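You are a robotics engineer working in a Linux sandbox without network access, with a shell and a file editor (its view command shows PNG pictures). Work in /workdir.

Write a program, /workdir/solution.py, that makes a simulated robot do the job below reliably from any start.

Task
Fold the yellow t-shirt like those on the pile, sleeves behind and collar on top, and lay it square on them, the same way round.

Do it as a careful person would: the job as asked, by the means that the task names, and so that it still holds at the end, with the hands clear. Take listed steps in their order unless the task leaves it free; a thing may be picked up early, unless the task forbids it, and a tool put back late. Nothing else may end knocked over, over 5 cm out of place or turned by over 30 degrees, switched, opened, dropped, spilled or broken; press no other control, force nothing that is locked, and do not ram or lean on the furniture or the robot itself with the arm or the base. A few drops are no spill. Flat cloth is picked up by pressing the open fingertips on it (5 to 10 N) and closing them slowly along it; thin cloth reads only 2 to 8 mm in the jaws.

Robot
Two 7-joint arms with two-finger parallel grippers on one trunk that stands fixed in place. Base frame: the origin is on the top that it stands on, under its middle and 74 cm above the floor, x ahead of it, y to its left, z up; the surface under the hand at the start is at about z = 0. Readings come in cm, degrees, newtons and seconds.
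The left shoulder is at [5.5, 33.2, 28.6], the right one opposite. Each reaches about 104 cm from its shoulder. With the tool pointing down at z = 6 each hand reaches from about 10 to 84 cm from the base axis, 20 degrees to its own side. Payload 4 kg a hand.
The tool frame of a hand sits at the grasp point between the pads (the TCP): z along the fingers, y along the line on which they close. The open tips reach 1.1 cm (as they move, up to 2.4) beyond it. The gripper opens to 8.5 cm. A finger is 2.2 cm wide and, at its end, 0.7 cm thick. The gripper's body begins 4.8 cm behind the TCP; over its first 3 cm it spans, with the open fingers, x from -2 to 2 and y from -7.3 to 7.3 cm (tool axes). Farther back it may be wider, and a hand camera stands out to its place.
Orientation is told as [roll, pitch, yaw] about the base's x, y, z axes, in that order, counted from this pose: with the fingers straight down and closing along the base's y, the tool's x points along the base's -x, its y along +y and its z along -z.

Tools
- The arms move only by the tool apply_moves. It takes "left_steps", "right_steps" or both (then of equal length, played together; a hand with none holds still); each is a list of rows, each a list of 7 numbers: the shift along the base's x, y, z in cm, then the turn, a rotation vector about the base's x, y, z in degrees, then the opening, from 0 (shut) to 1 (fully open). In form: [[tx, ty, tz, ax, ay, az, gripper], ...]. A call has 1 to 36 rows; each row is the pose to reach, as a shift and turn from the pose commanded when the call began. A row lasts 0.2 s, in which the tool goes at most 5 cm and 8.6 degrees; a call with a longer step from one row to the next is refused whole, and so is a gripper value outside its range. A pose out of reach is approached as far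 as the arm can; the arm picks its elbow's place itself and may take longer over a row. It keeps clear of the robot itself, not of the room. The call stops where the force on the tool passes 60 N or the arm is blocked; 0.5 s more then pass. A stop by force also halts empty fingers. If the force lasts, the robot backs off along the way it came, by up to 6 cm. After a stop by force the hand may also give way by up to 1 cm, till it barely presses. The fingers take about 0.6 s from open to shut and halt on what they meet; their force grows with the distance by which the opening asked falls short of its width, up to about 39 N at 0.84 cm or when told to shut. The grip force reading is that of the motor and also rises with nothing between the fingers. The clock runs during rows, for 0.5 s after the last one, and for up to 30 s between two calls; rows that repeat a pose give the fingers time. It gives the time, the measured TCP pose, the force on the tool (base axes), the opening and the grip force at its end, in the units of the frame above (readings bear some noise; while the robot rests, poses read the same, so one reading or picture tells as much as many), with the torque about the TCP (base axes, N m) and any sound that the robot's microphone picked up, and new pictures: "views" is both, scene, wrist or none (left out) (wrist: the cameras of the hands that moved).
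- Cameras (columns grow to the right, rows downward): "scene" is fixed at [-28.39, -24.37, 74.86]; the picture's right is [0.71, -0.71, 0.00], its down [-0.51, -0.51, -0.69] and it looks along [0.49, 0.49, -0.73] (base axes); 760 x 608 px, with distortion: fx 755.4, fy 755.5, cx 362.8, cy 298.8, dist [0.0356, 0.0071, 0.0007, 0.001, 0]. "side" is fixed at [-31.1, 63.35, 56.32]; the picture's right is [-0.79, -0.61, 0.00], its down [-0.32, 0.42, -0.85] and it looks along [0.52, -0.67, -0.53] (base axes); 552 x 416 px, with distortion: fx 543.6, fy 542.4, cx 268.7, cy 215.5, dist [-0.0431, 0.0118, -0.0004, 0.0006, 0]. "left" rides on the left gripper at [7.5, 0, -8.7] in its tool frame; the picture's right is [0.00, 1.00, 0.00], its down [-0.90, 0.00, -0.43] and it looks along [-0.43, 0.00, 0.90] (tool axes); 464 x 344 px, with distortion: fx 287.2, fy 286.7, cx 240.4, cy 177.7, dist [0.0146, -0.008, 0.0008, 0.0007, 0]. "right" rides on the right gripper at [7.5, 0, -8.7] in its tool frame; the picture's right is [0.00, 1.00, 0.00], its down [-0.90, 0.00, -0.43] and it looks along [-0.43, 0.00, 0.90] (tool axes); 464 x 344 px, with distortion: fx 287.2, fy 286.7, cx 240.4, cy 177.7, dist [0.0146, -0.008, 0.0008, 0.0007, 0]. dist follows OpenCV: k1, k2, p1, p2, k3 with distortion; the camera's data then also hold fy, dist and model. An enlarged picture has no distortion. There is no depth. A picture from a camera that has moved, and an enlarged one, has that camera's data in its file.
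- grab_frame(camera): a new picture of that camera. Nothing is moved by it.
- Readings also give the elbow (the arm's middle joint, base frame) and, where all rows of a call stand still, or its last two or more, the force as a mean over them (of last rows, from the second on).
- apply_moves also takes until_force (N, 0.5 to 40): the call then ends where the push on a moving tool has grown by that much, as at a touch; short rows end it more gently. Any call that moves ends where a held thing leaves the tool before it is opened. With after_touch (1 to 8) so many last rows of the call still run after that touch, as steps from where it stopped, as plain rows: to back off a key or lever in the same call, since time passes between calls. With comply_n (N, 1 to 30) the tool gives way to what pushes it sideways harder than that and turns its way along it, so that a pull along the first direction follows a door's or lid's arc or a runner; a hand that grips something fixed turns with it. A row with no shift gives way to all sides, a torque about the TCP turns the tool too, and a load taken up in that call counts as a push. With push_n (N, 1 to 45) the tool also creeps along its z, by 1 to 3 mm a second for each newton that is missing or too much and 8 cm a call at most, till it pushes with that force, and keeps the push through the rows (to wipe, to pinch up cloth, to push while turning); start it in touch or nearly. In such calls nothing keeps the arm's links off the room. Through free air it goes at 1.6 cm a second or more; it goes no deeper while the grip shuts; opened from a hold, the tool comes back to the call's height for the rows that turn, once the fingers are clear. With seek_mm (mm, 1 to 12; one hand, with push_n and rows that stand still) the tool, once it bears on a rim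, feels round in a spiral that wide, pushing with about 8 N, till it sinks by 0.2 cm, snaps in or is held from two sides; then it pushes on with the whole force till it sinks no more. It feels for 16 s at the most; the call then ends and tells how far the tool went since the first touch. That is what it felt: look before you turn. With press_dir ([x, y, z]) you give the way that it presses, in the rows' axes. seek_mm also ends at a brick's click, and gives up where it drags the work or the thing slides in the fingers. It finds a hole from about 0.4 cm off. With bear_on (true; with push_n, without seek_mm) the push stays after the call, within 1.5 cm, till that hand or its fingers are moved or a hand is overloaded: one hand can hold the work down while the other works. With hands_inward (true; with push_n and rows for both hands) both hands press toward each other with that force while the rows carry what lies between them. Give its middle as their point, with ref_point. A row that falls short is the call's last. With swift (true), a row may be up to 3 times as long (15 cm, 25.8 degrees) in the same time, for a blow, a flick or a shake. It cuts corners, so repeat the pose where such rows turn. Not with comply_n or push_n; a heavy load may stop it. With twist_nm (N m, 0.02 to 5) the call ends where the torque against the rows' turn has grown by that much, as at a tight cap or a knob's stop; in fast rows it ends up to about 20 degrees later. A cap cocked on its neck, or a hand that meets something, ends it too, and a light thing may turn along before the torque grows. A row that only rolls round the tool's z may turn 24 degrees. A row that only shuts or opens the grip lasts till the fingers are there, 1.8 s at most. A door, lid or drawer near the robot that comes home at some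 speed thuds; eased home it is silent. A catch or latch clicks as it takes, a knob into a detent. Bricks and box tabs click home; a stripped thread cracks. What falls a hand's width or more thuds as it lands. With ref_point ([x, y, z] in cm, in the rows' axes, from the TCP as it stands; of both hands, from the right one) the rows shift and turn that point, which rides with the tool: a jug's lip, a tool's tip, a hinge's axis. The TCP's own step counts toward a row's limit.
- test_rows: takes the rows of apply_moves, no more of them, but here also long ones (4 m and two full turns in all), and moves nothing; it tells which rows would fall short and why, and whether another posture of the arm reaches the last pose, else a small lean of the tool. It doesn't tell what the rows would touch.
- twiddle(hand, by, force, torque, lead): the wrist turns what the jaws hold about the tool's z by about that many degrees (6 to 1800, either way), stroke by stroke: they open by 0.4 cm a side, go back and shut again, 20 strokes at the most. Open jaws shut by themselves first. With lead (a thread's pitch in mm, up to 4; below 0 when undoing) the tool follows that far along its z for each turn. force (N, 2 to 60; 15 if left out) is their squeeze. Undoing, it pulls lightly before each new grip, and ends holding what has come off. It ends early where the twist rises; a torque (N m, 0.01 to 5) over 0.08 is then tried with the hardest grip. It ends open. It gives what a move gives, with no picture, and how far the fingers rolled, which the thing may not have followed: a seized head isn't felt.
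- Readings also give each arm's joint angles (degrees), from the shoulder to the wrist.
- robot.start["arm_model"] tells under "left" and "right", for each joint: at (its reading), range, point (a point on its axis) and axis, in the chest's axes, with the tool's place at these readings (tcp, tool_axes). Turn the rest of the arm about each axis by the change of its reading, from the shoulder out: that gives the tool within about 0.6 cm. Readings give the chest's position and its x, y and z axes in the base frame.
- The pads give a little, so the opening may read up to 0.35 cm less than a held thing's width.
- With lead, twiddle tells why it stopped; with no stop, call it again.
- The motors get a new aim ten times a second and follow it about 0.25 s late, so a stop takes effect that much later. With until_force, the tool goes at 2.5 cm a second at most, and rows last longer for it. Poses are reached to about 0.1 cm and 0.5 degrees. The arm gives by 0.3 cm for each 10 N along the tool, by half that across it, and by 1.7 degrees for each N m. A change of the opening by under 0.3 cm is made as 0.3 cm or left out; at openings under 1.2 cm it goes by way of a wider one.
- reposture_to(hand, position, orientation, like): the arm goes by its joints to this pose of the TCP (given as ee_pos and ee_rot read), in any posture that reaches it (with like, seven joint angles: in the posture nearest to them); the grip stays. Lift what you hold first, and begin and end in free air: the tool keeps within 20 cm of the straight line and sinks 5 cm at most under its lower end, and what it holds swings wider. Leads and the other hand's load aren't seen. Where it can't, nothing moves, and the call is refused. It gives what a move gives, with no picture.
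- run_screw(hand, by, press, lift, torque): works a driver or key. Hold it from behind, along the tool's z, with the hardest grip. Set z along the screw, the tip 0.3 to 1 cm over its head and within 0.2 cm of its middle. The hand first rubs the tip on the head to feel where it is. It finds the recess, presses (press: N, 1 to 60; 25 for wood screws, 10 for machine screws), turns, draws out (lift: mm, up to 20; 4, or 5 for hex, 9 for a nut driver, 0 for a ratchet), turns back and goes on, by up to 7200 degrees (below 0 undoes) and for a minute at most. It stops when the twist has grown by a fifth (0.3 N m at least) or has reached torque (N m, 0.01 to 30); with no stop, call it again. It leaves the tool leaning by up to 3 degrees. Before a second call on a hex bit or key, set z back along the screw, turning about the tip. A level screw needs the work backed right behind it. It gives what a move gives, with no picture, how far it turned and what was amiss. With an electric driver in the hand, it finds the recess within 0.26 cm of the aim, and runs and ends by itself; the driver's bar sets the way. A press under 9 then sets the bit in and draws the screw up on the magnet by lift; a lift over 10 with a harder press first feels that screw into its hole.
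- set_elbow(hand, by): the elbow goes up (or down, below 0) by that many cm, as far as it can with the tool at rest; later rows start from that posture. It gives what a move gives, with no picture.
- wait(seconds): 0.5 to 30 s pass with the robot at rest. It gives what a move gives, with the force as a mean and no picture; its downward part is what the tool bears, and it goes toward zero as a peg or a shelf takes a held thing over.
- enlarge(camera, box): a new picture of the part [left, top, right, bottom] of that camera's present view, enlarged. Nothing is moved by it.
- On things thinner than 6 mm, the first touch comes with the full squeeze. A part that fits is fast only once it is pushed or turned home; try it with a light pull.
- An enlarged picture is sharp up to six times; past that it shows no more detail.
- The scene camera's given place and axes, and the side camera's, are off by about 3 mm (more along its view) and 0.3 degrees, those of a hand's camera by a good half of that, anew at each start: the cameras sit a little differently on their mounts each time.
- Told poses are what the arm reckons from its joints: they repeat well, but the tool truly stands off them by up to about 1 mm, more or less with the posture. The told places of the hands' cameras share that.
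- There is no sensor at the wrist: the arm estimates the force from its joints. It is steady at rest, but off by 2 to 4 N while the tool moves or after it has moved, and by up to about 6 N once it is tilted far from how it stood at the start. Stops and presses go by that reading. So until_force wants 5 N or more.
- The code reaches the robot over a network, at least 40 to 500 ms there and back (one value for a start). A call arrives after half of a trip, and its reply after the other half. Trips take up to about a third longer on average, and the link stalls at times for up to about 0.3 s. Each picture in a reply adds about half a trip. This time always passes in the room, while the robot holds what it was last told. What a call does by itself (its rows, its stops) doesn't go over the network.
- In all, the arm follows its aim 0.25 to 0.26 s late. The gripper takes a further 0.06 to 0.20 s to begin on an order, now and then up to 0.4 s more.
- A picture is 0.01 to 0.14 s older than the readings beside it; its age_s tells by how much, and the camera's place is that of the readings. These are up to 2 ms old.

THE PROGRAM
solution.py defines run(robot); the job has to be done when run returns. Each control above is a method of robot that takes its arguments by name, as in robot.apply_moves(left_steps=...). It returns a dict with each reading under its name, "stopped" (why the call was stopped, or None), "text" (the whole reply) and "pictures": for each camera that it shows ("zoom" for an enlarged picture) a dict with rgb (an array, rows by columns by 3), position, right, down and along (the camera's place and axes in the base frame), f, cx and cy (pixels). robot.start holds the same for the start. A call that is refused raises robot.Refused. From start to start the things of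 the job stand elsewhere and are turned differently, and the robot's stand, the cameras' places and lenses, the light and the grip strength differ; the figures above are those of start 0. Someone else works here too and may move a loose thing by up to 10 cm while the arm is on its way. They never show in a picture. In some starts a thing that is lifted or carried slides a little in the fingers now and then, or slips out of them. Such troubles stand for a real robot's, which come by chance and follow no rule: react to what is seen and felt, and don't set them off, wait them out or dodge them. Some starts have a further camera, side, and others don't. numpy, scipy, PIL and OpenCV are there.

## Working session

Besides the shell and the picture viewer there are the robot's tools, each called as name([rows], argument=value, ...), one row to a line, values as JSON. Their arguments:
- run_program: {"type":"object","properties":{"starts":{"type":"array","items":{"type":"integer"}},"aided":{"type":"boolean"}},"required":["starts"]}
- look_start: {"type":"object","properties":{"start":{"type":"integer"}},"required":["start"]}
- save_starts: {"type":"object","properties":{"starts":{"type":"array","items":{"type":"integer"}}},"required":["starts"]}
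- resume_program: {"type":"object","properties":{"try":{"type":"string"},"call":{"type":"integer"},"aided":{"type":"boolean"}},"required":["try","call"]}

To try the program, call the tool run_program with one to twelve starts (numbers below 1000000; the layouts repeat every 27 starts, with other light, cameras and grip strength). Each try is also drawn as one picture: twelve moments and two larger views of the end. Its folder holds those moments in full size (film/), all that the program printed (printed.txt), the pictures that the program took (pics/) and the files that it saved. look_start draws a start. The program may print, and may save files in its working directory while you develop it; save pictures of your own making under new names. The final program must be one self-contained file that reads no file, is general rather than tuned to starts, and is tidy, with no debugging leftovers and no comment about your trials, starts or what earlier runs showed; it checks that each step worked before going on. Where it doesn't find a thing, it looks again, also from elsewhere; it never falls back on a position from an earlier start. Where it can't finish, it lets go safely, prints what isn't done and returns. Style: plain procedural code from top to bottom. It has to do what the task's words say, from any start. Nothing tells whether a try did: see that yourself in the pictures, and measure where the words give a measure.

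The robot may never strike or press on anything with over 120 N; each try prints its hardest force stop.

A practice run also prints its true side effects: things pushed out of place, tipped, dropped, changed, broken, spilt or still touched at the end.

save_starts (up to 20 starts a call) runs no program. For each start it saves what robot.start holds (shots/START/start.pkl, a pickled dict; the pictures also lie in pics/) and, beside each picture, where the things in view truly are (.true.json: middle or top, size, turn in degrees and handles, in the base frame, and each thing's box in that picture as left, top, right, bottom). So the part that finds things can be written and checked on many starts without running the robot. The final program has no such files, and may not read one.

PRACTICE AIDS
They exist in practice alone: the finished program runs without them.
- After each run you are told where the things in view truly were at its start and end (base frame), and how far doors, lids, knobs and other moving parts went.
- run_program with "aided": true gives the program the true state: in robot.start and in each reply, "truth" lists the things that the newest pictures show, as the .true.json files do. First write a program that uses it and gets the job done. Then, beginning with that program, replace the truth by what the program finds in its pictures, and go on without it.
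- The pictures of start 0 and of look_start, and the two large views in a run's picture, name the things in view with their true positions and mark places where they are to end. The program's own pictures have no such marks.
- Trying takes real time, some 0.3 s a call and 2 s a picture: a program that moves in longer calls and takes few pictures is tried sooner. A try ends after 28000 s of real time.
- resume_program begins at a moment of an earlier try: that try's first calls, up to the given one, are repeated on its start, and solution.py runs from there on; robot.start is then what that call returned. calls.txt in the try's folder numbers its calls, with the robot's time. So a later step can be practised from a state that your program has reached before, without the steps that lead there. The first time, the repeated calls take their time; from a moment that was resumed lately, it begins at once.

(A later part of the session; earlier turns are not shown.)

```bash
cd /workdir && cat dev/see.py
```

```text
from arm import *

# ---------------------------------------------------------------- finding the room and the pile

MAP = 90                               # half the side of the room's map, which has cells of 1 cm
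CELL = 0.2                             # side of a cell in close views


def top_view(picture, centre, half, cell, height=0.0):
    """A picture as if seen from straight above: the cells' places, their colours and which of them it shows."""
    steps = np.arange(-half, half, cell)
    places = np.stack(np.meshgrid(steps, steps, indexing="ij"), -1) + centre
    pixels = project(picture, at_height(places, height(places) if callable(height) else height))[0].astype(np.float32)
    smooth = cv2.GaussianBlur(picture["rgb"].astype(np.float32), (0, 0), max(0.7, 1.6 * cell))
    return places, cv2.remap(smooth, pixels, None, cv2.INTER_LINEAR) + 2, cv2.remap(picture["clear"], pixels, None, cv2.INTER_NEAREST) > 0


def blueness(colours):
    """About 0.5 for grey, less for warm colours and least for yellow."""
    return colours[..., 2] / (colours[..., 0] + colours[..., 1])


def disc(radius):
    return np.hypot(*np.ogrid[-int(radius):int(radius) + 1, -int(radius):int(radius) + 1]) <= radius


def largest_blob(mask):
    labels, count = ndimage.label(mask)
    return ndimage.binary_fill_holes(labels == np.bincount(labels.ravel())[1:].argmax() + 1) if count else mask


def grey_cells(places, colours, shown):
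    """The cells that have the colour of the table round the robot's foot."""
    near = shown & (np.linalg.norm(places, axis=-1) < 35)
    if near.sum() < 100:
        return np.zeros_like(shown)
    light, blue = colours.sum(-1), blueness(colours)
    return shown & (blue > 0.82 * np.percentile(blue[near], 85)) & (light > 0.35 * np.percentile(light[near], 70))


def find_wall(pictures, lead):
    """Normal and distance of the wall, from the dark line where the table meets it; None if no line leads the others enough."""
    normals = toward(np.arange(0, 360, 1.5))
    votes = np.zeros((len(normals), 2 * MAP))
    for picture in pictures:
        places, colours, shown = top_view(picture, (0, 0), MAP, 0.5)
        dip = cv2.morphologyEx(np.log(colours.sum(-1)), cv2.MORPH_BLACKHAT, disc(7).astype(np.uint8))
        line = ndimage.binary_erosion(grey_cells(places, colours, shown), disc(5)) & (dip > 0.05)
        for row, distances in zip(votes, normals @ places[line].T):
            row += np.histogram(distances, 2 * MAP, (0, MAP), weights=np.minimum(dip[line], 0.25))[0]
    votes = ndimage.uniform_filter1d(votes, 3)
    votes[:, :50] = 0
    way, distance = np.unravel_index(votes.argmax(), votes.shape)
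    now['dbg'] = (votes.max(), votes[normals @ normals[way] < 0.98].max())  # DEBUG
    return (normals[way], distance / 2) if votes.max() > lead * votes[normals @ normals[way] < 0.98].max() else None


def map_table(pictures):
    """Note how far each cell lies inside the free table top; gives maps of how yellow and how light things on it are, and the largest blind spot."""
    table, yellow, light, views = np.zeros((4, 2 * MAP, 2 * MAP))
    for picture in pictures:
        places, colours, shown = top_view(picture, (0, 0), MAP, 1.0)
        normals, distances = room["walls"]
        before = (places @ normals.T < distances).all(-1)
        grey, cloth = grey_cells(places, colours, shown) & before, shown & (blueness(colours) < 0.27)
        level = np.log(colours.sum(-1))
        floor = ndimage.minimum_filter(np.where(ndimage.binary_erosion(grey, disc(2)), ndimage.median_filter(level, 7), 99), 27)
        light += np.where(grey, np.clip(level - ndimage.maximum_filter(np.where(grey, floor, 0), 27), 0, 0.35), 0)
        table += grey
        yellow += cloth * (0.35 - blueness(colours))
        views += shown
    views_or_one = np.maximum(views, 1)
    yellow, light = ndimage.gaussian_filter(yellow / views_or_one, 4), ndimage.gaussian_filter(light / views_or_one, 5)
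    apart, nearest = ndimage.distance_transform_edt(views == 0, return_indices=True)
    top = (table > 0.7 * views)[tuple(nearest)] & (apart < 12) & before
    top = largest_blob(ndimage.binary_opening(top, disc(2)))
    top = largest_blob(ndimage.binary_closing(top | (yellow > 0.4 * yellow.max()), disc(5))) & before
    free = ndimage.distance_transform_edt(top) - ndimage.distance_transform_edt(~top)
    for *middle, _, radius in room["posts"][room["posts"][:, 2] < 5]:
        free = np.minimum(free, np.linalg.norm(places - middle, axis=-1) - radius + 0.5)
    room["free"] = free
    return yellow * (free > 0), light * (free > 4), places[largest_blob(before & (apart > 2) & (np.linalg.norm(places, axis=-1) < 55))]


def free_around(points):
    """How far points of the table lie from its edges and from the robot's feet."""
    return ndimage.map_coordinates(room["free"], np.moveaxis(np.asarray(points) + MAP, -1, 0), order=1, cval=-MAP)


def peak_of(chart):
    return np.array(np.unravel_index(chart.argmax(), chart.shape)) - float(MAP)


def pile_outline(picture, centre, height):
    """Middle, collar direction and size of the light top of the pile, or None if it doesn't show whole."""
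    places, colours, shown = top_view(picture, centre, 28, CELL, height)
    level = np.log(np.minimum(colours.sum(-1), 3.6 * colours[..., 2])).astype(np.float32)        # yellow counts as dark
    seamless = cv2.morphologyEx(level, cv2.MORPH_CLOSE, disc(4).astype(np.uint8))
    near = shown & (np.linalg.norm(places - centre, axis=-1) < 13)
    if near.sum() * CELL ** 2 < 300:
        return None
    white = np.percentile(seamless[near], 80)
    core = largest_blob(ndimage.binary_opening(shown & (seamless > white - 0.12), disc(8)))
    if not 150 < core.sum() * CELL ** 2 < 600:
        return None
    middle, ways, outs = places[core].mean(0), toward(np.arange(360)), np.arange(5, 14, 0.1)
    for _ in range(2):                 # the sides are four lines, square to each other, at which the brightness falls
        lines = middle + outs[:, None, None, None] * ways + np.arange(-6, 6.1, 0.5)[:, None, None] * across(ways)
        bright, seen = (ndimage.map_coordinates(chart, np.moveaxis(lines - places[0, 0], -1, 0) / CELL, order=1).mean(1)
                        for chart in (np.maximum(seamless, white - 0.45), shown.astype(float)))
        fall = -ndimage.gaussian_filter1d(bright, 2, axis=0, order=1) * (seen > 0.8)
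        sides = ndimage.uniform_filter1d(fall.max(0).reshape(4, 90).sum(0), 3, mode="wrap").argmax() + np.arange(0, 360, 90)
        reach = outs[fall.argmax(0)[sides]]
        middle = middle + reach @ ways[sides] / 2
    inside = np.abs((places - middle) @ ways[sides].T).max(-1) < reach.mean() - 1
    seams = inside & (seamless - level > np.percentile((seamless - level)[inside], 97))
    collar = ways[sides] @ (np.median(places[seams], axis=0) - middle)
    way, size = ways[sides[collar.argmax()]], np.roll(reach[:2] + reach[2:], collar.argmax())
    now['dbg'] = (inside, seams, fall.max(0)[np.roll(sides, -collar.argmax())], collar.max())  # DEBUG
    if collar.max() < 3 or fall.max(0)[sides].min() < 0.004:
        return None
    return {"middle": middle + 0.35 * way, "way": way, "size": size + (1.6, 1.1)}        # rounded edges and the collar's tips lie beyond the lines


# ---------------------------------------------------------------- finding the shirt

def bare_around(points):
    """How far the bare table reaches round these places."""
    return np.minimum(free_around(points), off_pile(points))


def ground(points, margin=0.0):
    """Height of what cloth at these places lies on."""
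    return (off_pile(points) < margin) * room["pile"]["top"]


def grey_in(picture):
    """The blueness that grey things have in a picture."""
    colours = picture["rgb"][picture["clear"] > 0] + 2.0
    blue = blueness(colours[colours.sum(-1) > 0.7 * np.percentile(colours.sum(-1), 80)])
    return np.clip(np.median(blue[blue > 0.85 * np.percentile(blue, 90)]), 0.45, 0.65)


def yellow_cells(pictures, centre, half, height):
    """Places, which of them show the shirt's colour, and which show at all; the first picture of a place counts."""
    blue, margin = np.nan, 12 * (off_pile(centre) < -3)
    for picture in pictures:
        places, colours, shown = top_view(picture, centre, half, CELL, lambda places: ground(places, margin) + height)
        blue = np.where(shown & np.isnan(blue), blueness(colours) / grey_in(picture), blue)
    sure = (blue < 0.44) & (free_around(places) > -6)
    return places, (blue < 0.59) & ndimage.binary_dilation(sure, disc(3)), ~np.isnan(blue)


def shirt_in(pictures, centre, height):
    """The shirt's area, outline and print as points, and the parts of its outline that may be hidden; None if it doesn't show."""
    places, cloth, shown = yellow_cells(pictures, centre, 44, height)
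    blob = largest_blob(ndimage.binary_opening(ndimage.binary_closing(cloth, disc(2)), disc(2)))
    if blob.sum() * CELL ** 2 < 60:
        return None
    contour = max(cv2.findContours(blob.astype(np.uint8), cv2.RETR_EXTERNAL, cv2.CHAIN_APPROX_NONE)[0], key=len)[:, 0]
    return {"area": places[blob], "outline": evenly(places[contour[:, 1], contour[:, 0]]), "height": height,
            "print": places[blob & ~cloth & shown],
            "hidden": places[ndimage.binary_dilation(blob, disc(1)) & ~blob & ~shown & (free_around(places) > 1.5)]}


def evenly(outline):
    """A closed outline, smoothed, anticlockwise and with four points to the cm."""
    outline = ndimage.gaussian_filter1d(outline, 1.5, axis=0, mode="wrap")
    if (across(outline) * np.roll(outline, -1, 0)).sum() < 0:
        outline = outline[::-1]
    closed = np.r_[outline, outline[:1]]
    along = np.r_[0, np.linalg.norm(np.diff(closed, axis=0), axis=1).cumsum()]
    return np.stack([np.interp(np.arange(0, along[-1], 0.25), along, closed[:, i]) for i in (0, 1)], 1)


def has_moved(shirt, picture, centre):
    """Whether a close picture shows the shirt elsewhere than it was."""
    places, cloth, shown = yellow_cells([picture], centre, 9, shirt["height"])
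    light = top_view(picture, centre, 9, CELL, lambda places: ground(places) + shirt["height"])[1].sum(-1)
    inside = np.zeros(cloth.shape, np.uint8)
    cv2.fillPoly(inside, [((shirt["outline"] - places[0, 0]) / CELL)[:, ::-1].round().astype(np.int32)], 1)
    gained = cloth & ~ndimage.binary_dilation(inside, disc(12))
    lost = shown & ~cloth & ndimage.binary_erosion(inside, disc(9), border_value=1) & (light > 0.7 * np.median(light))
    note('moved?', [], gained.sum() * CELL ** 2, lost.sum() * CELL ** 2, shown.sum() * CELL ** 2)
    return (gained.sum() + lost.sum()) * CELL ** 2 > 12 + len(shirt["print"]) * CELL ** 2


def farthest(points, origin):
    return points[np.linalg.norm(points - origin, axis=1).argmax()]


def sleeves_in_heap(shirt):
    """Pinches and closing directions for the sleeves of a crumpled shirt, the one that goes left first; None if no cuff shows."""
    outline, area = shirt["outline"], shirt["area"]
    best = (-NEVER, None)
    for count in range(29, 36):        # a cuff shows as a straight edge, 7 to 9 cm long, between two square corners
        ends = np.roll(outline, -count, 0)
        inward = across(unit(ends - outline))
        bulge = np.ptp([((np.roll(outline, -k, 0) - outline) * inward).sum(1) for k in range(2, count - 1)], axis=0)
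        squareness = np.minimum((unit(np.roll(outline, 5, 0) - outline) * inward).sum(1), (unit(np.roll(ends, -5, 0) - ends) * inward).sum(1))
        score = squareness - 1.5 * bulge
        i = score.argmax()
        best = max(best, (score[i], np.array([outline[i], ends[i]]), inward[i]), key=lambda found: found[0])
    score, cuff, inward = best
    now['cuff'] = round(score, 2)  # DEBUG
    if score < 0.35:
        return None
    middle = cuff.mean(0)
    core = area[cKDTree(outline).query(area)[0] > 2.0]        # leaves out narrow tips, such as the collar's
    lobe = farthest(core, middle)
    collar = farthest(outline[np.linalg.norm(outline - lobe, axis=1) > 5], middle)
    leftward = across(unit(lobe - middle))
    collar_side = np.sign((collar - lobe) @ leftward)
    corner = cuff[(collar_side * cuff @ leftward).argmax()]
    pinches = [lobe + 1.4 * unit(lobe - middle), corner + 0.5 * unit(middle - corner)]
    closings = [heading(leftward), heading(inward)]
    return np.array(pinches)[::int(collar_side)], np.array(closings)[::int(collar_side)]


def spot(frame, along, aside):
    """A place on the table, from a frame: the middle of the hem and the way to the collar."""
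    origin, way = frame
    return origin + np.asarray(along, float)[..., None] * way + np.asarray(aside, float)[..., None] * across(way)


def within(frame, points):
    """Places as their distances along and aside in a frame."""
    origin, way = frame
    return (points - origin) @ way, (points - origin) @ across(way)


def extents(values, keys, rows):
    """The highest and the lowest of the values whose keys lie near each of the rows."""
    near = [values[np.abs(keys - row) < max(0.6, np.abs(keys - row).min() + 0.3)] for row in np.atleast_1d(rows)]
    return np.array([(part.max(), part.min()) for part in near])


def ends_at(shirt, frame, asides):
    """Where the shirt ends toward the collar and toward the hem, at these distances aside."""
    return extents(*within(frame, shirt["area"]), asides)


def edges_at(shirt, frame, alongs):
    """Where the shirt ends to the left and to the right, at these distances along."""
    return extents(*within(frame, shirt["area"])[::-1], alongs)


def frame_of(shirt):
    """The frame that the shirt's straight edges give, with about the expected way."""
    chords, angle = np.roll(shirt["outline"], -20, 0) - shirt["outline"], heading(shirt["way"])
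    for width in (25, 15, 10, 10):
        off = (heading(chords) - angle + 45) % 90 - 45
        angle += np.average(off, weights=np.exp(-(off / width) ** 2))
    frame = (shirt["area"].mean(0), toward(angle))
    foot = np.median(ends_at(shirt, frame, np.arange(-5, 6))[:, 1])
    return spot(frame, foot, np.median(edges_at(shirt, frame, foot + np.arange(3, 14)), axis=0).mean()), frame[1]


def neck_of(shirt, frame):
    """The middle between the two tips of the collar, or None if they don't show."""
    hull = shirt["outline"][np.sort(cv2.convexHull(shirt["outline"].astype(np.float32), returnPoints=False)[:, 0])]
    middles, widths = (hull + np.roll(hull, 1, 0)) / 2, np.linalg.norm(hull - np.roll(hull, 1, 0), axis=1)
    along, aside = within(frame, middles)
    fits = (along > 28) & (np.abs(aside) < 4.5) & (widths > 6.5) & (widths < 13)
    return middles[fits][along[fits].argmax()] if fits.any() else None
```

```bash
cd /workdir && cat dev/plans.py
```

```text
from see import *

# ---------------------------------------------------------------- the grips of each step

LENGTH = 38.5                          # of the spread shirt, from hem to collar
SHOULDER = 35.8                        # from the hem to the shoulder, 9 cm from the middle
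BODY = 14.0                            # half its width
SPAN = 22.0                            # half its width over the sleeves
SLEEVE_LINE = 26.0                     # from the hem to where the shirt doubles over when it hangs by its sleeves
FOLD_AT = np.array([8.6, 6.8])         # from the middle to a side fold, at the sleeve and at the hem
SIDES = np.array([1, -1])              # left and right, looking toward the collar


def can_pinch(points):
    """Whether places lie far enough from the edges of the pile and the table for a pinch."""
    return (np.abs(off_pile(points) - 0.5) > 3) & (free_around(points) > 2)


def over_pile(path):
    """A path that is raised where it begins on the pile or passes it."""
    path[0, 2] += ground(path[0, :2])
    path[1:, 2] = np.maximum(path[1:, 2], 0.8 + room["pile"]["top"] * np.clip((5.2 - off_pile(path[1:, :2])) / 2.5, 0, 1))
    return path


def arc(start, end, height, last):
    angles = np.linspace(0, np.pi, 7)
    return over_pile(at_height(start + (end - start) * (1 - np.cos(angles))[:, None] / 2, 0.1 + last * angles / np.pi + height * np.sin(angles)))


def lay_choices(frame, tips, closings):
    """Hang the shirt up by its sleeves, then draw it out on the table with its hem at the frame."""
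    def grip(side, tip, closing, ahead, span):
        places = spot(frame, ahead + np.array([-1.5, -2.5, 10.5, 24.5]), side * np.array([span, span, SPAN, SPAN]))
        places = np.r_[tip + np.array([0, 0.2, 0.5])[:, None] * (places[0] - side * 4 * across(frame[1]) - tip), places]
        return {"path": over_pile(at_height(places, [0.1, 9, 20, 33, 27.5, 14, 1.6])), "closing": closing, "fussy": 3, "pause": 3}

    return [(toll, [grip(*each, ahead, span) for each in zip(SIDES, tips, closings)])
            for toll, ahead, span in ((0, 0, SPAN), (8, 0, SPAN - 2.5), (14, 3, SPAN), (22, 3, SPAN - 2.5))]


def spread_choices(shirt, frame, drag):
    """Swing the hem over, so that the collar part falls open, and draw it back."""
    reach = min(np.median(ends_at(shirt, frame, np.arange(-12, 13, 2))[:, 0]), SLEEVE_LINE + 1)
    corners, choices = np.median(edges_at(shirt, frame, np.arange(2, 6)), axis=0), []
    for toll, insets, swing, short in ((0, (2, 2), 114, 0), (4, (2, 2), 103, 0), (5, (4.5, 4.5), 114, 0), (9, (4.5, 4.5), 103, 0),
                                       (18, (3, 7), 100, 0), (18, (7, 3), 100, 0), (28, (6, 6), 95, 3)):
        angles, asides = np.radians(np.linspace(0, swing, 6)[1:]), corners - insets * SIDES
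        along = np.r_[0, reach - 1.2 - (reach - 3.8) * np.cos(angles), reach - 1.2, np.array([15, 3.5, -3, -5]) + np.array([0.5, 0.8, 1, 1]) * (6 - drag + short)]
        heights = np.r_[0.1, (reach - 3.8) * np.sin(angles), reach + 2, reach + 0.7, 13, 4.5, 0.8]
        choices.append((toll, [{"path": over_pile(at_height(pinch + along[:, None] * frame[1], heights)), "closing": heading(frame[1]), "fussy": 24,
                                "wipe": -2 * frame[1]} for pinch in spot(frame, ends_at(shirt, frame, asides)[:, 1] + 0.6, asides)]))
    return choices


def pull_choices(shirt, frame, length):
    """Draw the shoulders or, with a length below 0, the hem along the table, to take out pleats and tucks."""
    way, choices = np.sign(length) * frame[1], []
    shifts = np.array([0.2, 0.7, abs(length) + 0.2, abs(length) + 1.2])[:, None] * way
    for toll, aside in zip((0, 6, 6), (9, 12, 7) if length > 0 else (12, 9, 7)):
        edges = spot(frame, ends_at(shirt, frame, aside * SIDES)[:, int(length < 0)], aside * SIDES)
        if free_around(edges + length * frame[1]).min() > 0:
            choices.append((toll, [{"path": over_pile(at_height(edge - way + shifts, [0.1, 2.5, 2.8, 0.8])), "closing": heading(way), "fussy": 8,
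                                    "wipe": 1.5 * way} for edge in edges]))
    return choices


def side_choices(shirt, frame, side, widths):
    """Turn over the sleeve and the hem's corner, whichever lie beyond the folds at the given distances from the middle; no choices if neither does."""
    along, aside = within(frame, shirt["area"])
    edges = np.array([(side * aside[part]).max() for part in (along > 15, along < 12)])
    needed = np.flatnonzero(edges - widths > 2.4)
    inner = shirt["area"][(cKDTree(shirt["outline"]).query(shirt["area"])[0] > 0.5) & can_pinch(shirt["area"])]
    along, aside = within(frame, inner)
    aside, inward, choices = side * aside, -side * across(frame[1]), []
    for toll, sleeve_in, corner_up in ((0, 0, 0), (8, 2.5, 0), (8, 0, 3.5), (18, 4.5, 3.5), (25, 0, 7)) if len(needed) else ():
        sleeve = (along > 15) & (aside < aside[along > 15].max() - sleeve_in + 0.01)
        sleeve &= aside > aside[sleeve].max() - 0.8
        sleeve = np.flatnonzero(sleeve)[np.argsort(along[sleeve])[sleeve.sum() // 2]]
        corner = np.where(along < 12, aside - 0.8 * np.abs(along - 1.6 - corner_up), -NEVER).argmax()
        toll += 4 * max(edges[1] - 1.5 - aside[corner], 0) + max(along[corner] - 3 - corner_up, 0)
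        pinches, travels = inner[[sleeve, corner]], np.maximum(2 * (aside[[sleeve, corner]] - widths - 1.1), 3)
        choices.append((toll, [{"path": arc(pinches[k], pinches[k] + travels[k] * inward, 0.45 * travels[k] + 0.3, (1.3, 0.8)[k]),
                                "closing": heading(inward), "fussy": 50, "wipe": 3.5 * inward} for k in needed]))
    return choices


def half_choices(shirt, frame):
    """Turn the hem over onto the shoulders."""
    edges, middle, choices = edges_at(shirt, frame, [1.5, 2.5]).mean(0), np.median(edges_at(shirt, frame, np.arange(24, 33)), axis=0).mean(), []
    for toll, nearest, height in ((0, 4.6, 15.5), (8, 5.6, 15.5), (18, 5.6, 11)):
        offsets = SIDES * max(np.ptp(edges) / 2 - 2.4, nearest)
        pinches = spot(frame, ends_at(shirt, frame, edges.mean() + offsets)[:, 1] + 1, edges.mean() + offsets)
        choices.append((toll, [{"path": arc(pinch, end, height, 1.5), "closing": heading(frame[1]), "fussy": 50, "wipe": 3.5 * frame[1]}
                               for pinch, end in zip(pinches, spot(frame, LENGTH - 6, middle + 1.03 * offsets))]))
    return choices


def pile_grips(way, pinches, offsets, end, turn_over, lean_over):
    """Lift the folded shirt by the edge from which it reaches along `way`, going that way by `lean_over`, and lay that edge at the frame `end`."""
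    spin = wrapped(heading(-end[1] if turn_over else end[1]) - heading(way))
    middle = np.mean(pinches - offsets[:, None] * across(way), axis=0) + lean_over * way
    shares = np.linspace(0, 1, 3 + int(max(np.linalg.norm(spot(end, 23, 0) - middle) / 8, abs(spin) / 25)))
    top, base, grips = room["pile"]["top"], ground(pinches.mean(0) + 9 * way), []
    for pinch, offset in zip(pinches, offsets):
        lift = at_height(pinch + np.array([0, 0.33, 0.8])[:, None] * lean_over * way, base + np.array([0.3, 11, 19]))
        flight = middle + shares[:, None] * (spot(end, 23, 0) - middle) + offset * across(toward(heading(way) + spin * shares))
        landing = at_height(spot(end, [22.5, 18, 12, 7.3, 3.9], -offset if turn_over else offset), top + np.array([18.4, 16, 12, 7, 1.3]))
        grips.append({"path": np.r_[lift, at_height(flight, top + 24), landing], "closing": heading(way), "fussy": 200, "opening": 0.5,
                      "spin": spin * np.r_[0, 0, 0, shares, np.ones(5)], "wipe": -3 * end[1], "pause": len(shares) + 2})
    return grips


def easiest(choices, limit=NEVER / 2):
    """Of several sets of grips, each with a toll, the cost and the plan of the one that costs least."""
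    best = (NEVER, None)
    for toll, grips in choices:
        cost, plan = plan_grips(grips, min(best[0], limit) - toll)
        best = min(best, (cost + toll, plan), key=lambda pair: pair[0])
    return best


# ---------------------------------------------------------------- choosing where to work

def chart_reach():
    """Note for each hand how well it can work at each place, on the table and above it."""
    steps = np.arange(-MAP, MAP, 3.0)
    places = np.stack(np.meshgrid(steps, steps, [0.0, 15.0, 30.0], indexing="ij"), -1)
    leans = np.r_[[(0, 0)], 15 * toward(np.arange(0, 360, 90)), 30 * toward(np.arange(0, 360, 60))]
    for hand in HANDS:
        outward = places - now[hand]["model"]["shoulder"]
        reach = now[hand]["reach"] = np.full(places.shape[:-1], 20.0)
        usable = (free_around(places[..., :2]) > -9) & (np.linalg.norm(outward, axis=-1) < 100)
        for lean in leans:
            toll = (lean ** 2).sum() / 200
            open_cells = usable & (reach > toll + 1)
            tool = leaning(lean, heading(outward[open_cells])[:, None, None] + np.array([90, 180, 270]))
            tcp = places[open_cells][:, None, None] - tip_length(0) * tool[..., 2]
            joints, miss = postures_for(hand, tcp, tool, np.array([[0], [-50], [50]]))
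            cost = posture_cost(hand, joints, miss, balls(hand, joints)).min((1, 2))
            reach[open_cells] = np.minimum(reach[open_cells], cost + toll)
        reach += 3 * ndimage.distance_transform_edt(reach >= 20, sampling=(1, 1, 5))


def rough_cost(paths):
    """A quick guess at what two hands' paths (..., hand, point, xyz) cost, whichever hand takes which."""
    cells = np.moveaxis((paths + (MAP, MAP, 0)) / (3, 3, 15), -1, 0)
    reach = np.array([ndimage.map_coordinates(now[hand]["reach"], cells, order=1, mode="nearest") for hand in HANDS])
    left, right = (reach.max(-1) + reach.mean(-1)) / 2
    shoulders = [now[hand]["model"]["shoulder"][:2] for hand in HANDS]
    costs = []
    for first, second in ((0, 1), (1, 0)):
        tips = paths[..., first, :, :2], paths[..., second, :, :2]
        apart = unit(unit(shoulders[0] - tips[0]) - unit(shoulders[1] - tips[1]))
        crossed = (1 - (apart * unit(tips[0] - tips[1])).sum(-1)).max(-1)
        costs.append(left[..., first] + right[..., second] + 8 * crossed)
    return np.minimum(*costs)


def moved(points, poses, pivot):
    """Points after they were turned about a pivot and brought to poses (x, y, turn); heights stay."""
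    ways = toward(poses[..., 2]).reshape(poses.shape[:-1] + (1,) * (points.ndim - 1) + (2,))
    offsets = points[..., :2] - pivot
    places = poses[..., :2].reshape(ways.shape) + offsets[..., :1] * ways + offsets[..., 1:] * across(ways)
    return places if points.shape[-1] == 2 else at_height(places, points[..., 2])


def best_pose(poses, guesses, true_cost):
    """Try the poses with the lowest guessed costs, passing over the neighbours of poor ones, then step on from the best while that pays."""
    def apart(pose):
        return np.linalg.norm(poses[:, :2] - pose[:2], axis=1) + np.abs(poses[:, 2] - pose[2]) / 3 + np.abs(poses[:, 3:] - pose[3:]).sum(1)

    best, guesses = (NEVER, None), guesses.copy()
    for tried in range(700):
        i = guesses.argmin()
        if guesses[i] >= NEVER or best[0] < NEVER and tried > min(8 + best[0] ** 2 / 50, 200):
            break
        cost = true_cost(poses[i], best[0])
        best = min(best, (cost, poses[i]), key=lambda pair: pair[0])
        guesses += (6 if cost > best[0] + 5 or cost >= NEVER else 1.5) * np.exp(-(apart(poses[i]) / 7) ** 2)
        guesses[i] = NEVER
    steps = np.array([(0, 0, 8, 0), (0, 0, 23, 0), (4, 0, 0, 0), (0, 4, 0, 0), (2, 2, 0, 0), (2, -2, 0, 0)])[:, :poses.shape[1]]
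    before = NEVER
    while best[0] < before - 0.5:
        before = best[0]
        for step in np.r_[steps, -steps]:
            i = apart(best[1] + step).argmin()
            if guesses[i] < NEVER:
                guesses[i] = NEVER
                best = min(best, (true_cost(poses[i], best[0]), poses[i]), key=lambda pair: pair[0])
    return best


def usual_shirt(frame, length, half):
    """The shirt as it should lie in a frame, folded to a length and a half width."""
    along, aside = np.meshgrid(np.arange(0, length, 0.4), np.arange(-SPAN, SPAN, 0.4))
    widths = np.minimum(np.interp(along[0], [21, 23.5, 30, 34, LENGTH], [BODY, 18.5, SPAN, 12, 4]), half)
    rim = np.r_[np.c_[along[0], widths], np.c_[along[0], -widths][::-1], np.c_[np.zeros(60), np.linspace(-widths[0], widths[0], 60)]]
    return {"area": spot(frame, along, aside)[np.abs(aside) < widths], "outline": spot(frame, *rim.T)}


def usual_steps(frame, drag):
    """The choices of grips for all steps on the table, for a shirt that is laid `drag` ahead of the frame and spread into it."""
    laid = (spot(frame, drag, 0), frame[1])
    return [spread_choices(usual_shirt(laid, SLEEVE_LINE, SPAN), laid, drag),
            lay_choices(laid, spot(laid, 7, SIDES * 10), [heading(frame[1])] * 2)[:2],
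            half_choices(usual_shirt(frame, LENGTH, FOLD_AT[1]), frame),
            *(side_choices(usual_shirt(frame, LENGTH, SPAN), frame, side, FOLD_AT) for side in SIDES)]


def choose_frame():
    """Where and which way round the shirt can be spread and folded with both hands: its frames when laid and when spread."""
    steps = np.arange(-75.0, 76, 2)
    poses = np.stack(np.meshgrid(steps, steps, np.arange(0.0, 360, 7.5), [6.0, 9.5]), -1).reshape(-1, 4)        # x, y, turn and drag
    poses = poses[bare_around(poses[:, :2]) > 9]
    pivot = np.array([LENGTH / 2, 0])
    strip, flanks, sleeves, shoulders = (np.array([(along, side * aside) for along, aside in half for side in SIDES]) for half in (
        [(along, 9) for along in range(0, 41, 4)] + [(0, 2), (LENGTH + 2, 2)], [(along, BODY) for along in range(0, 35, 4)],
        [(23, 18), (27, 21), (31, 22), (34, 18)], [(LENGTH - 1, 3), (SHOULDER, 8), (34, 13), (32, 18)]))

    def frame_at(pose, ahead=0):
        return moved(np.array([ahead, 0]), pose, pivot), toward(pose[2])

    def squeeze(poses):
        core, edge, tips, fall = (moved(part, poses, pivot) for part in (strip, flanks, sleeves, shoulders))
        fall = fall + (poses[..., 3:] * toward(poses[..., 2]))[..., None, :]
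        return sum(weight * (np.maximum(lack, 0) ** power).sum(-1) for weight, lack, power in (
            (1, 3 - bare_around(core), 2), (1, 2.5 - free_around(edge), 2), (0.5, 2 - free_around(tips), 2), (0.4, 1 - bare_around(fall), 2),
            (2, 3 - off_pile(edge), 1), (3, 6 - off_pile(edge[..., :2, :]), 1), (1, 3.5 - off_pile(tips), 1))) + (poses[..., 3] - 6) / 2

    def true_cost(pose, limit):
        cost = squeeze(pose)
        for choices in sorted(usual_steps(frame_at(pose), pose[3]), key=lambda choices: -rough_cost(paths_of(choices[0][1]))):
            cost += easiest(choices, min(limit + 5 - cost, 95))[0] if cost < NEVER else 0
        now['dbg'].append((pose, cost))  # DEBUG
        return cost

    poses = poses[np.argsort(squeeze(poses))[:20000]]
    guesses = squeeze(poses)
    for drag in np.unique(poses[:, 3]):
        alike = poses[poses[:, 3] == drag]
        guesses[poses[:, 3] == drag] += sum(rough_cost(moved(paths_of(choices[0][1]), alike - (0, 0, alike[0, 2], 0), alike[0, :2]))
                                            for choices in usual_steps(frame_at(alike[0]), drag))
    now['dbg'] = []; now['guess'] = (poses, guesses, squeeze)  # DEBUG
    cost, pose = best_pose(poses, guesses, true_cost)
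    if cost >= NEVER:
        raise Trouble("there is no room to spread the shirt")
    return frame_at(pose, pose[3]), frame_at(pose)


def slid(shirt, pose):
    """The shirt as it would lie with its middle at a pose."""
    pivot = shirt["area"].mean(0)
    return dict(shirt, way=toward(heading(shirt["way"]) + pose[2]), **{part: moved(shirt[part], pose, pivot) for part in ("area", "outline")})


def plan_slide(shirt, choices_of, fixed_end):
    """Poses (x, y, turn) through which to slide the shirt, to one where its grips can be done; None if there is none."""
    pivot = shirt["area"].mean(0)
    steps, turns = np.arange(-70.0, 71, 2), np.arange(-195.0, 196, 15)
    poses = np.stack(np.meshgrid(steps + pivot[0] % 2, steps + pivot[1] % 2, turns, indexing="ij"), -1)
    start = np.linalg.norm(poses - (*pivot, 0), axis=-1).argmin()
    cells, poses = np.arange(poses[..., 0].size).reshape(poses.shape[:-1]), poses.reshape(-1, 3)
    spare = bare_around(poses[:, :2])
    spare[spare > 3] = bare_around(moved(shirt["outline"][::10], poses[spare > 3], pivot)).min(-1)
    spare[bare_around(poses[:, :2]) <= 3] = -9
    press = np.moveaxis(at_height(poses[:, :2] + MAP, 0) / 3, -1, 0)
    reach = np.min([ndimage.map_coordinates(now[hand]["reach"], press, order=1, mode="nearest") for hand in HANDS], axis=0)
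    toll = 1 + np.maximum(2.5 - spare, 0) ** 3 / 3 + reach / 4
    rows, columns, lengths = [], [], []
    for step in ((1, 0, 0), (0, 1, 0), (1, 1, 0), (1, -1, 0), (0, 0, 1), (1, 0, 1), (1, 0, -1), (0, 1, 1), (0, 1, -1)):
        rows.append(cells[1:-1, 1:-1, 1:-1].ravel())
        columns.append(np.roll(cells, step, (0, 1, 2))[1:-1, 1:-1, 1:-1].ravel())
        lengths.append(np.linalg.norm(step) * (toll[rows[-1]] + toll[columns[-1]]))
    graph = sparse.csr_matrix((np.concatenate(lengths), (np.concatenate(rows), np.concatenate(columns))), (cells.size,) * 2)
    effort, before = sparse.csgraph.dijkstra(graph, False, start, return_predecessors=True)
    effort = effort / 25 + 2 * np.maximum(2 - spare, 0) ** 2
    goals = np.flatnonzero(effort < effort.min() + 30)
    paths = paths_of(choices_of(shirt)[0][1])
    if fixed_end:
        pinches = moved(paths[:, :1], poses[goals], pivot)
        ends = np.broadcast_to(paths[:, -1:], pinches.shape)
        twist = wrapped(heading(np.diff(pinches, axis=1)) - heading(np.diff(ends, axis=1)))[:, 0, 0]
        effort[goals] += (twist / 50) ** 2 + np.linalg.norm((pinches - ends).mean(1)[:, 0], axis=1) / 7
        guesses = rough_cost(np.concatenate([pinches, ends], 2))
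    else:
        guesses = rough_cost(moved(paths, poses[goals], pivot))

    def true_cost(pose, limit):
        cost = effort[np.abs(poses - pose).sum(1).argmin()]
        return cost + easiest(choices_of(slid(shirt, pose)), min(limit + 5 - cost, 80))[0]

    cost, goal = best_pose(poses[goals], effort[goals] + guesses, true_cost)
    if cost >= NEVER:
        return None
    route = [np.abs(poses - goal).sum(1).argmin()]
    while route[-1] != start:
        route.append(before[route[-1]])
    note('slide plan', [], round(cost, 1), round(effort[route[0]], 1), poses[route[-1]].round(), goal.round(), spare[route].min().round(1))
    route = ndimage.uniform_filter1d(poses[route[::-1]], 3, axis=0, mode="nearest")
    return np.r_[[poses[start]], route[2:-2:2], [goal]]
```

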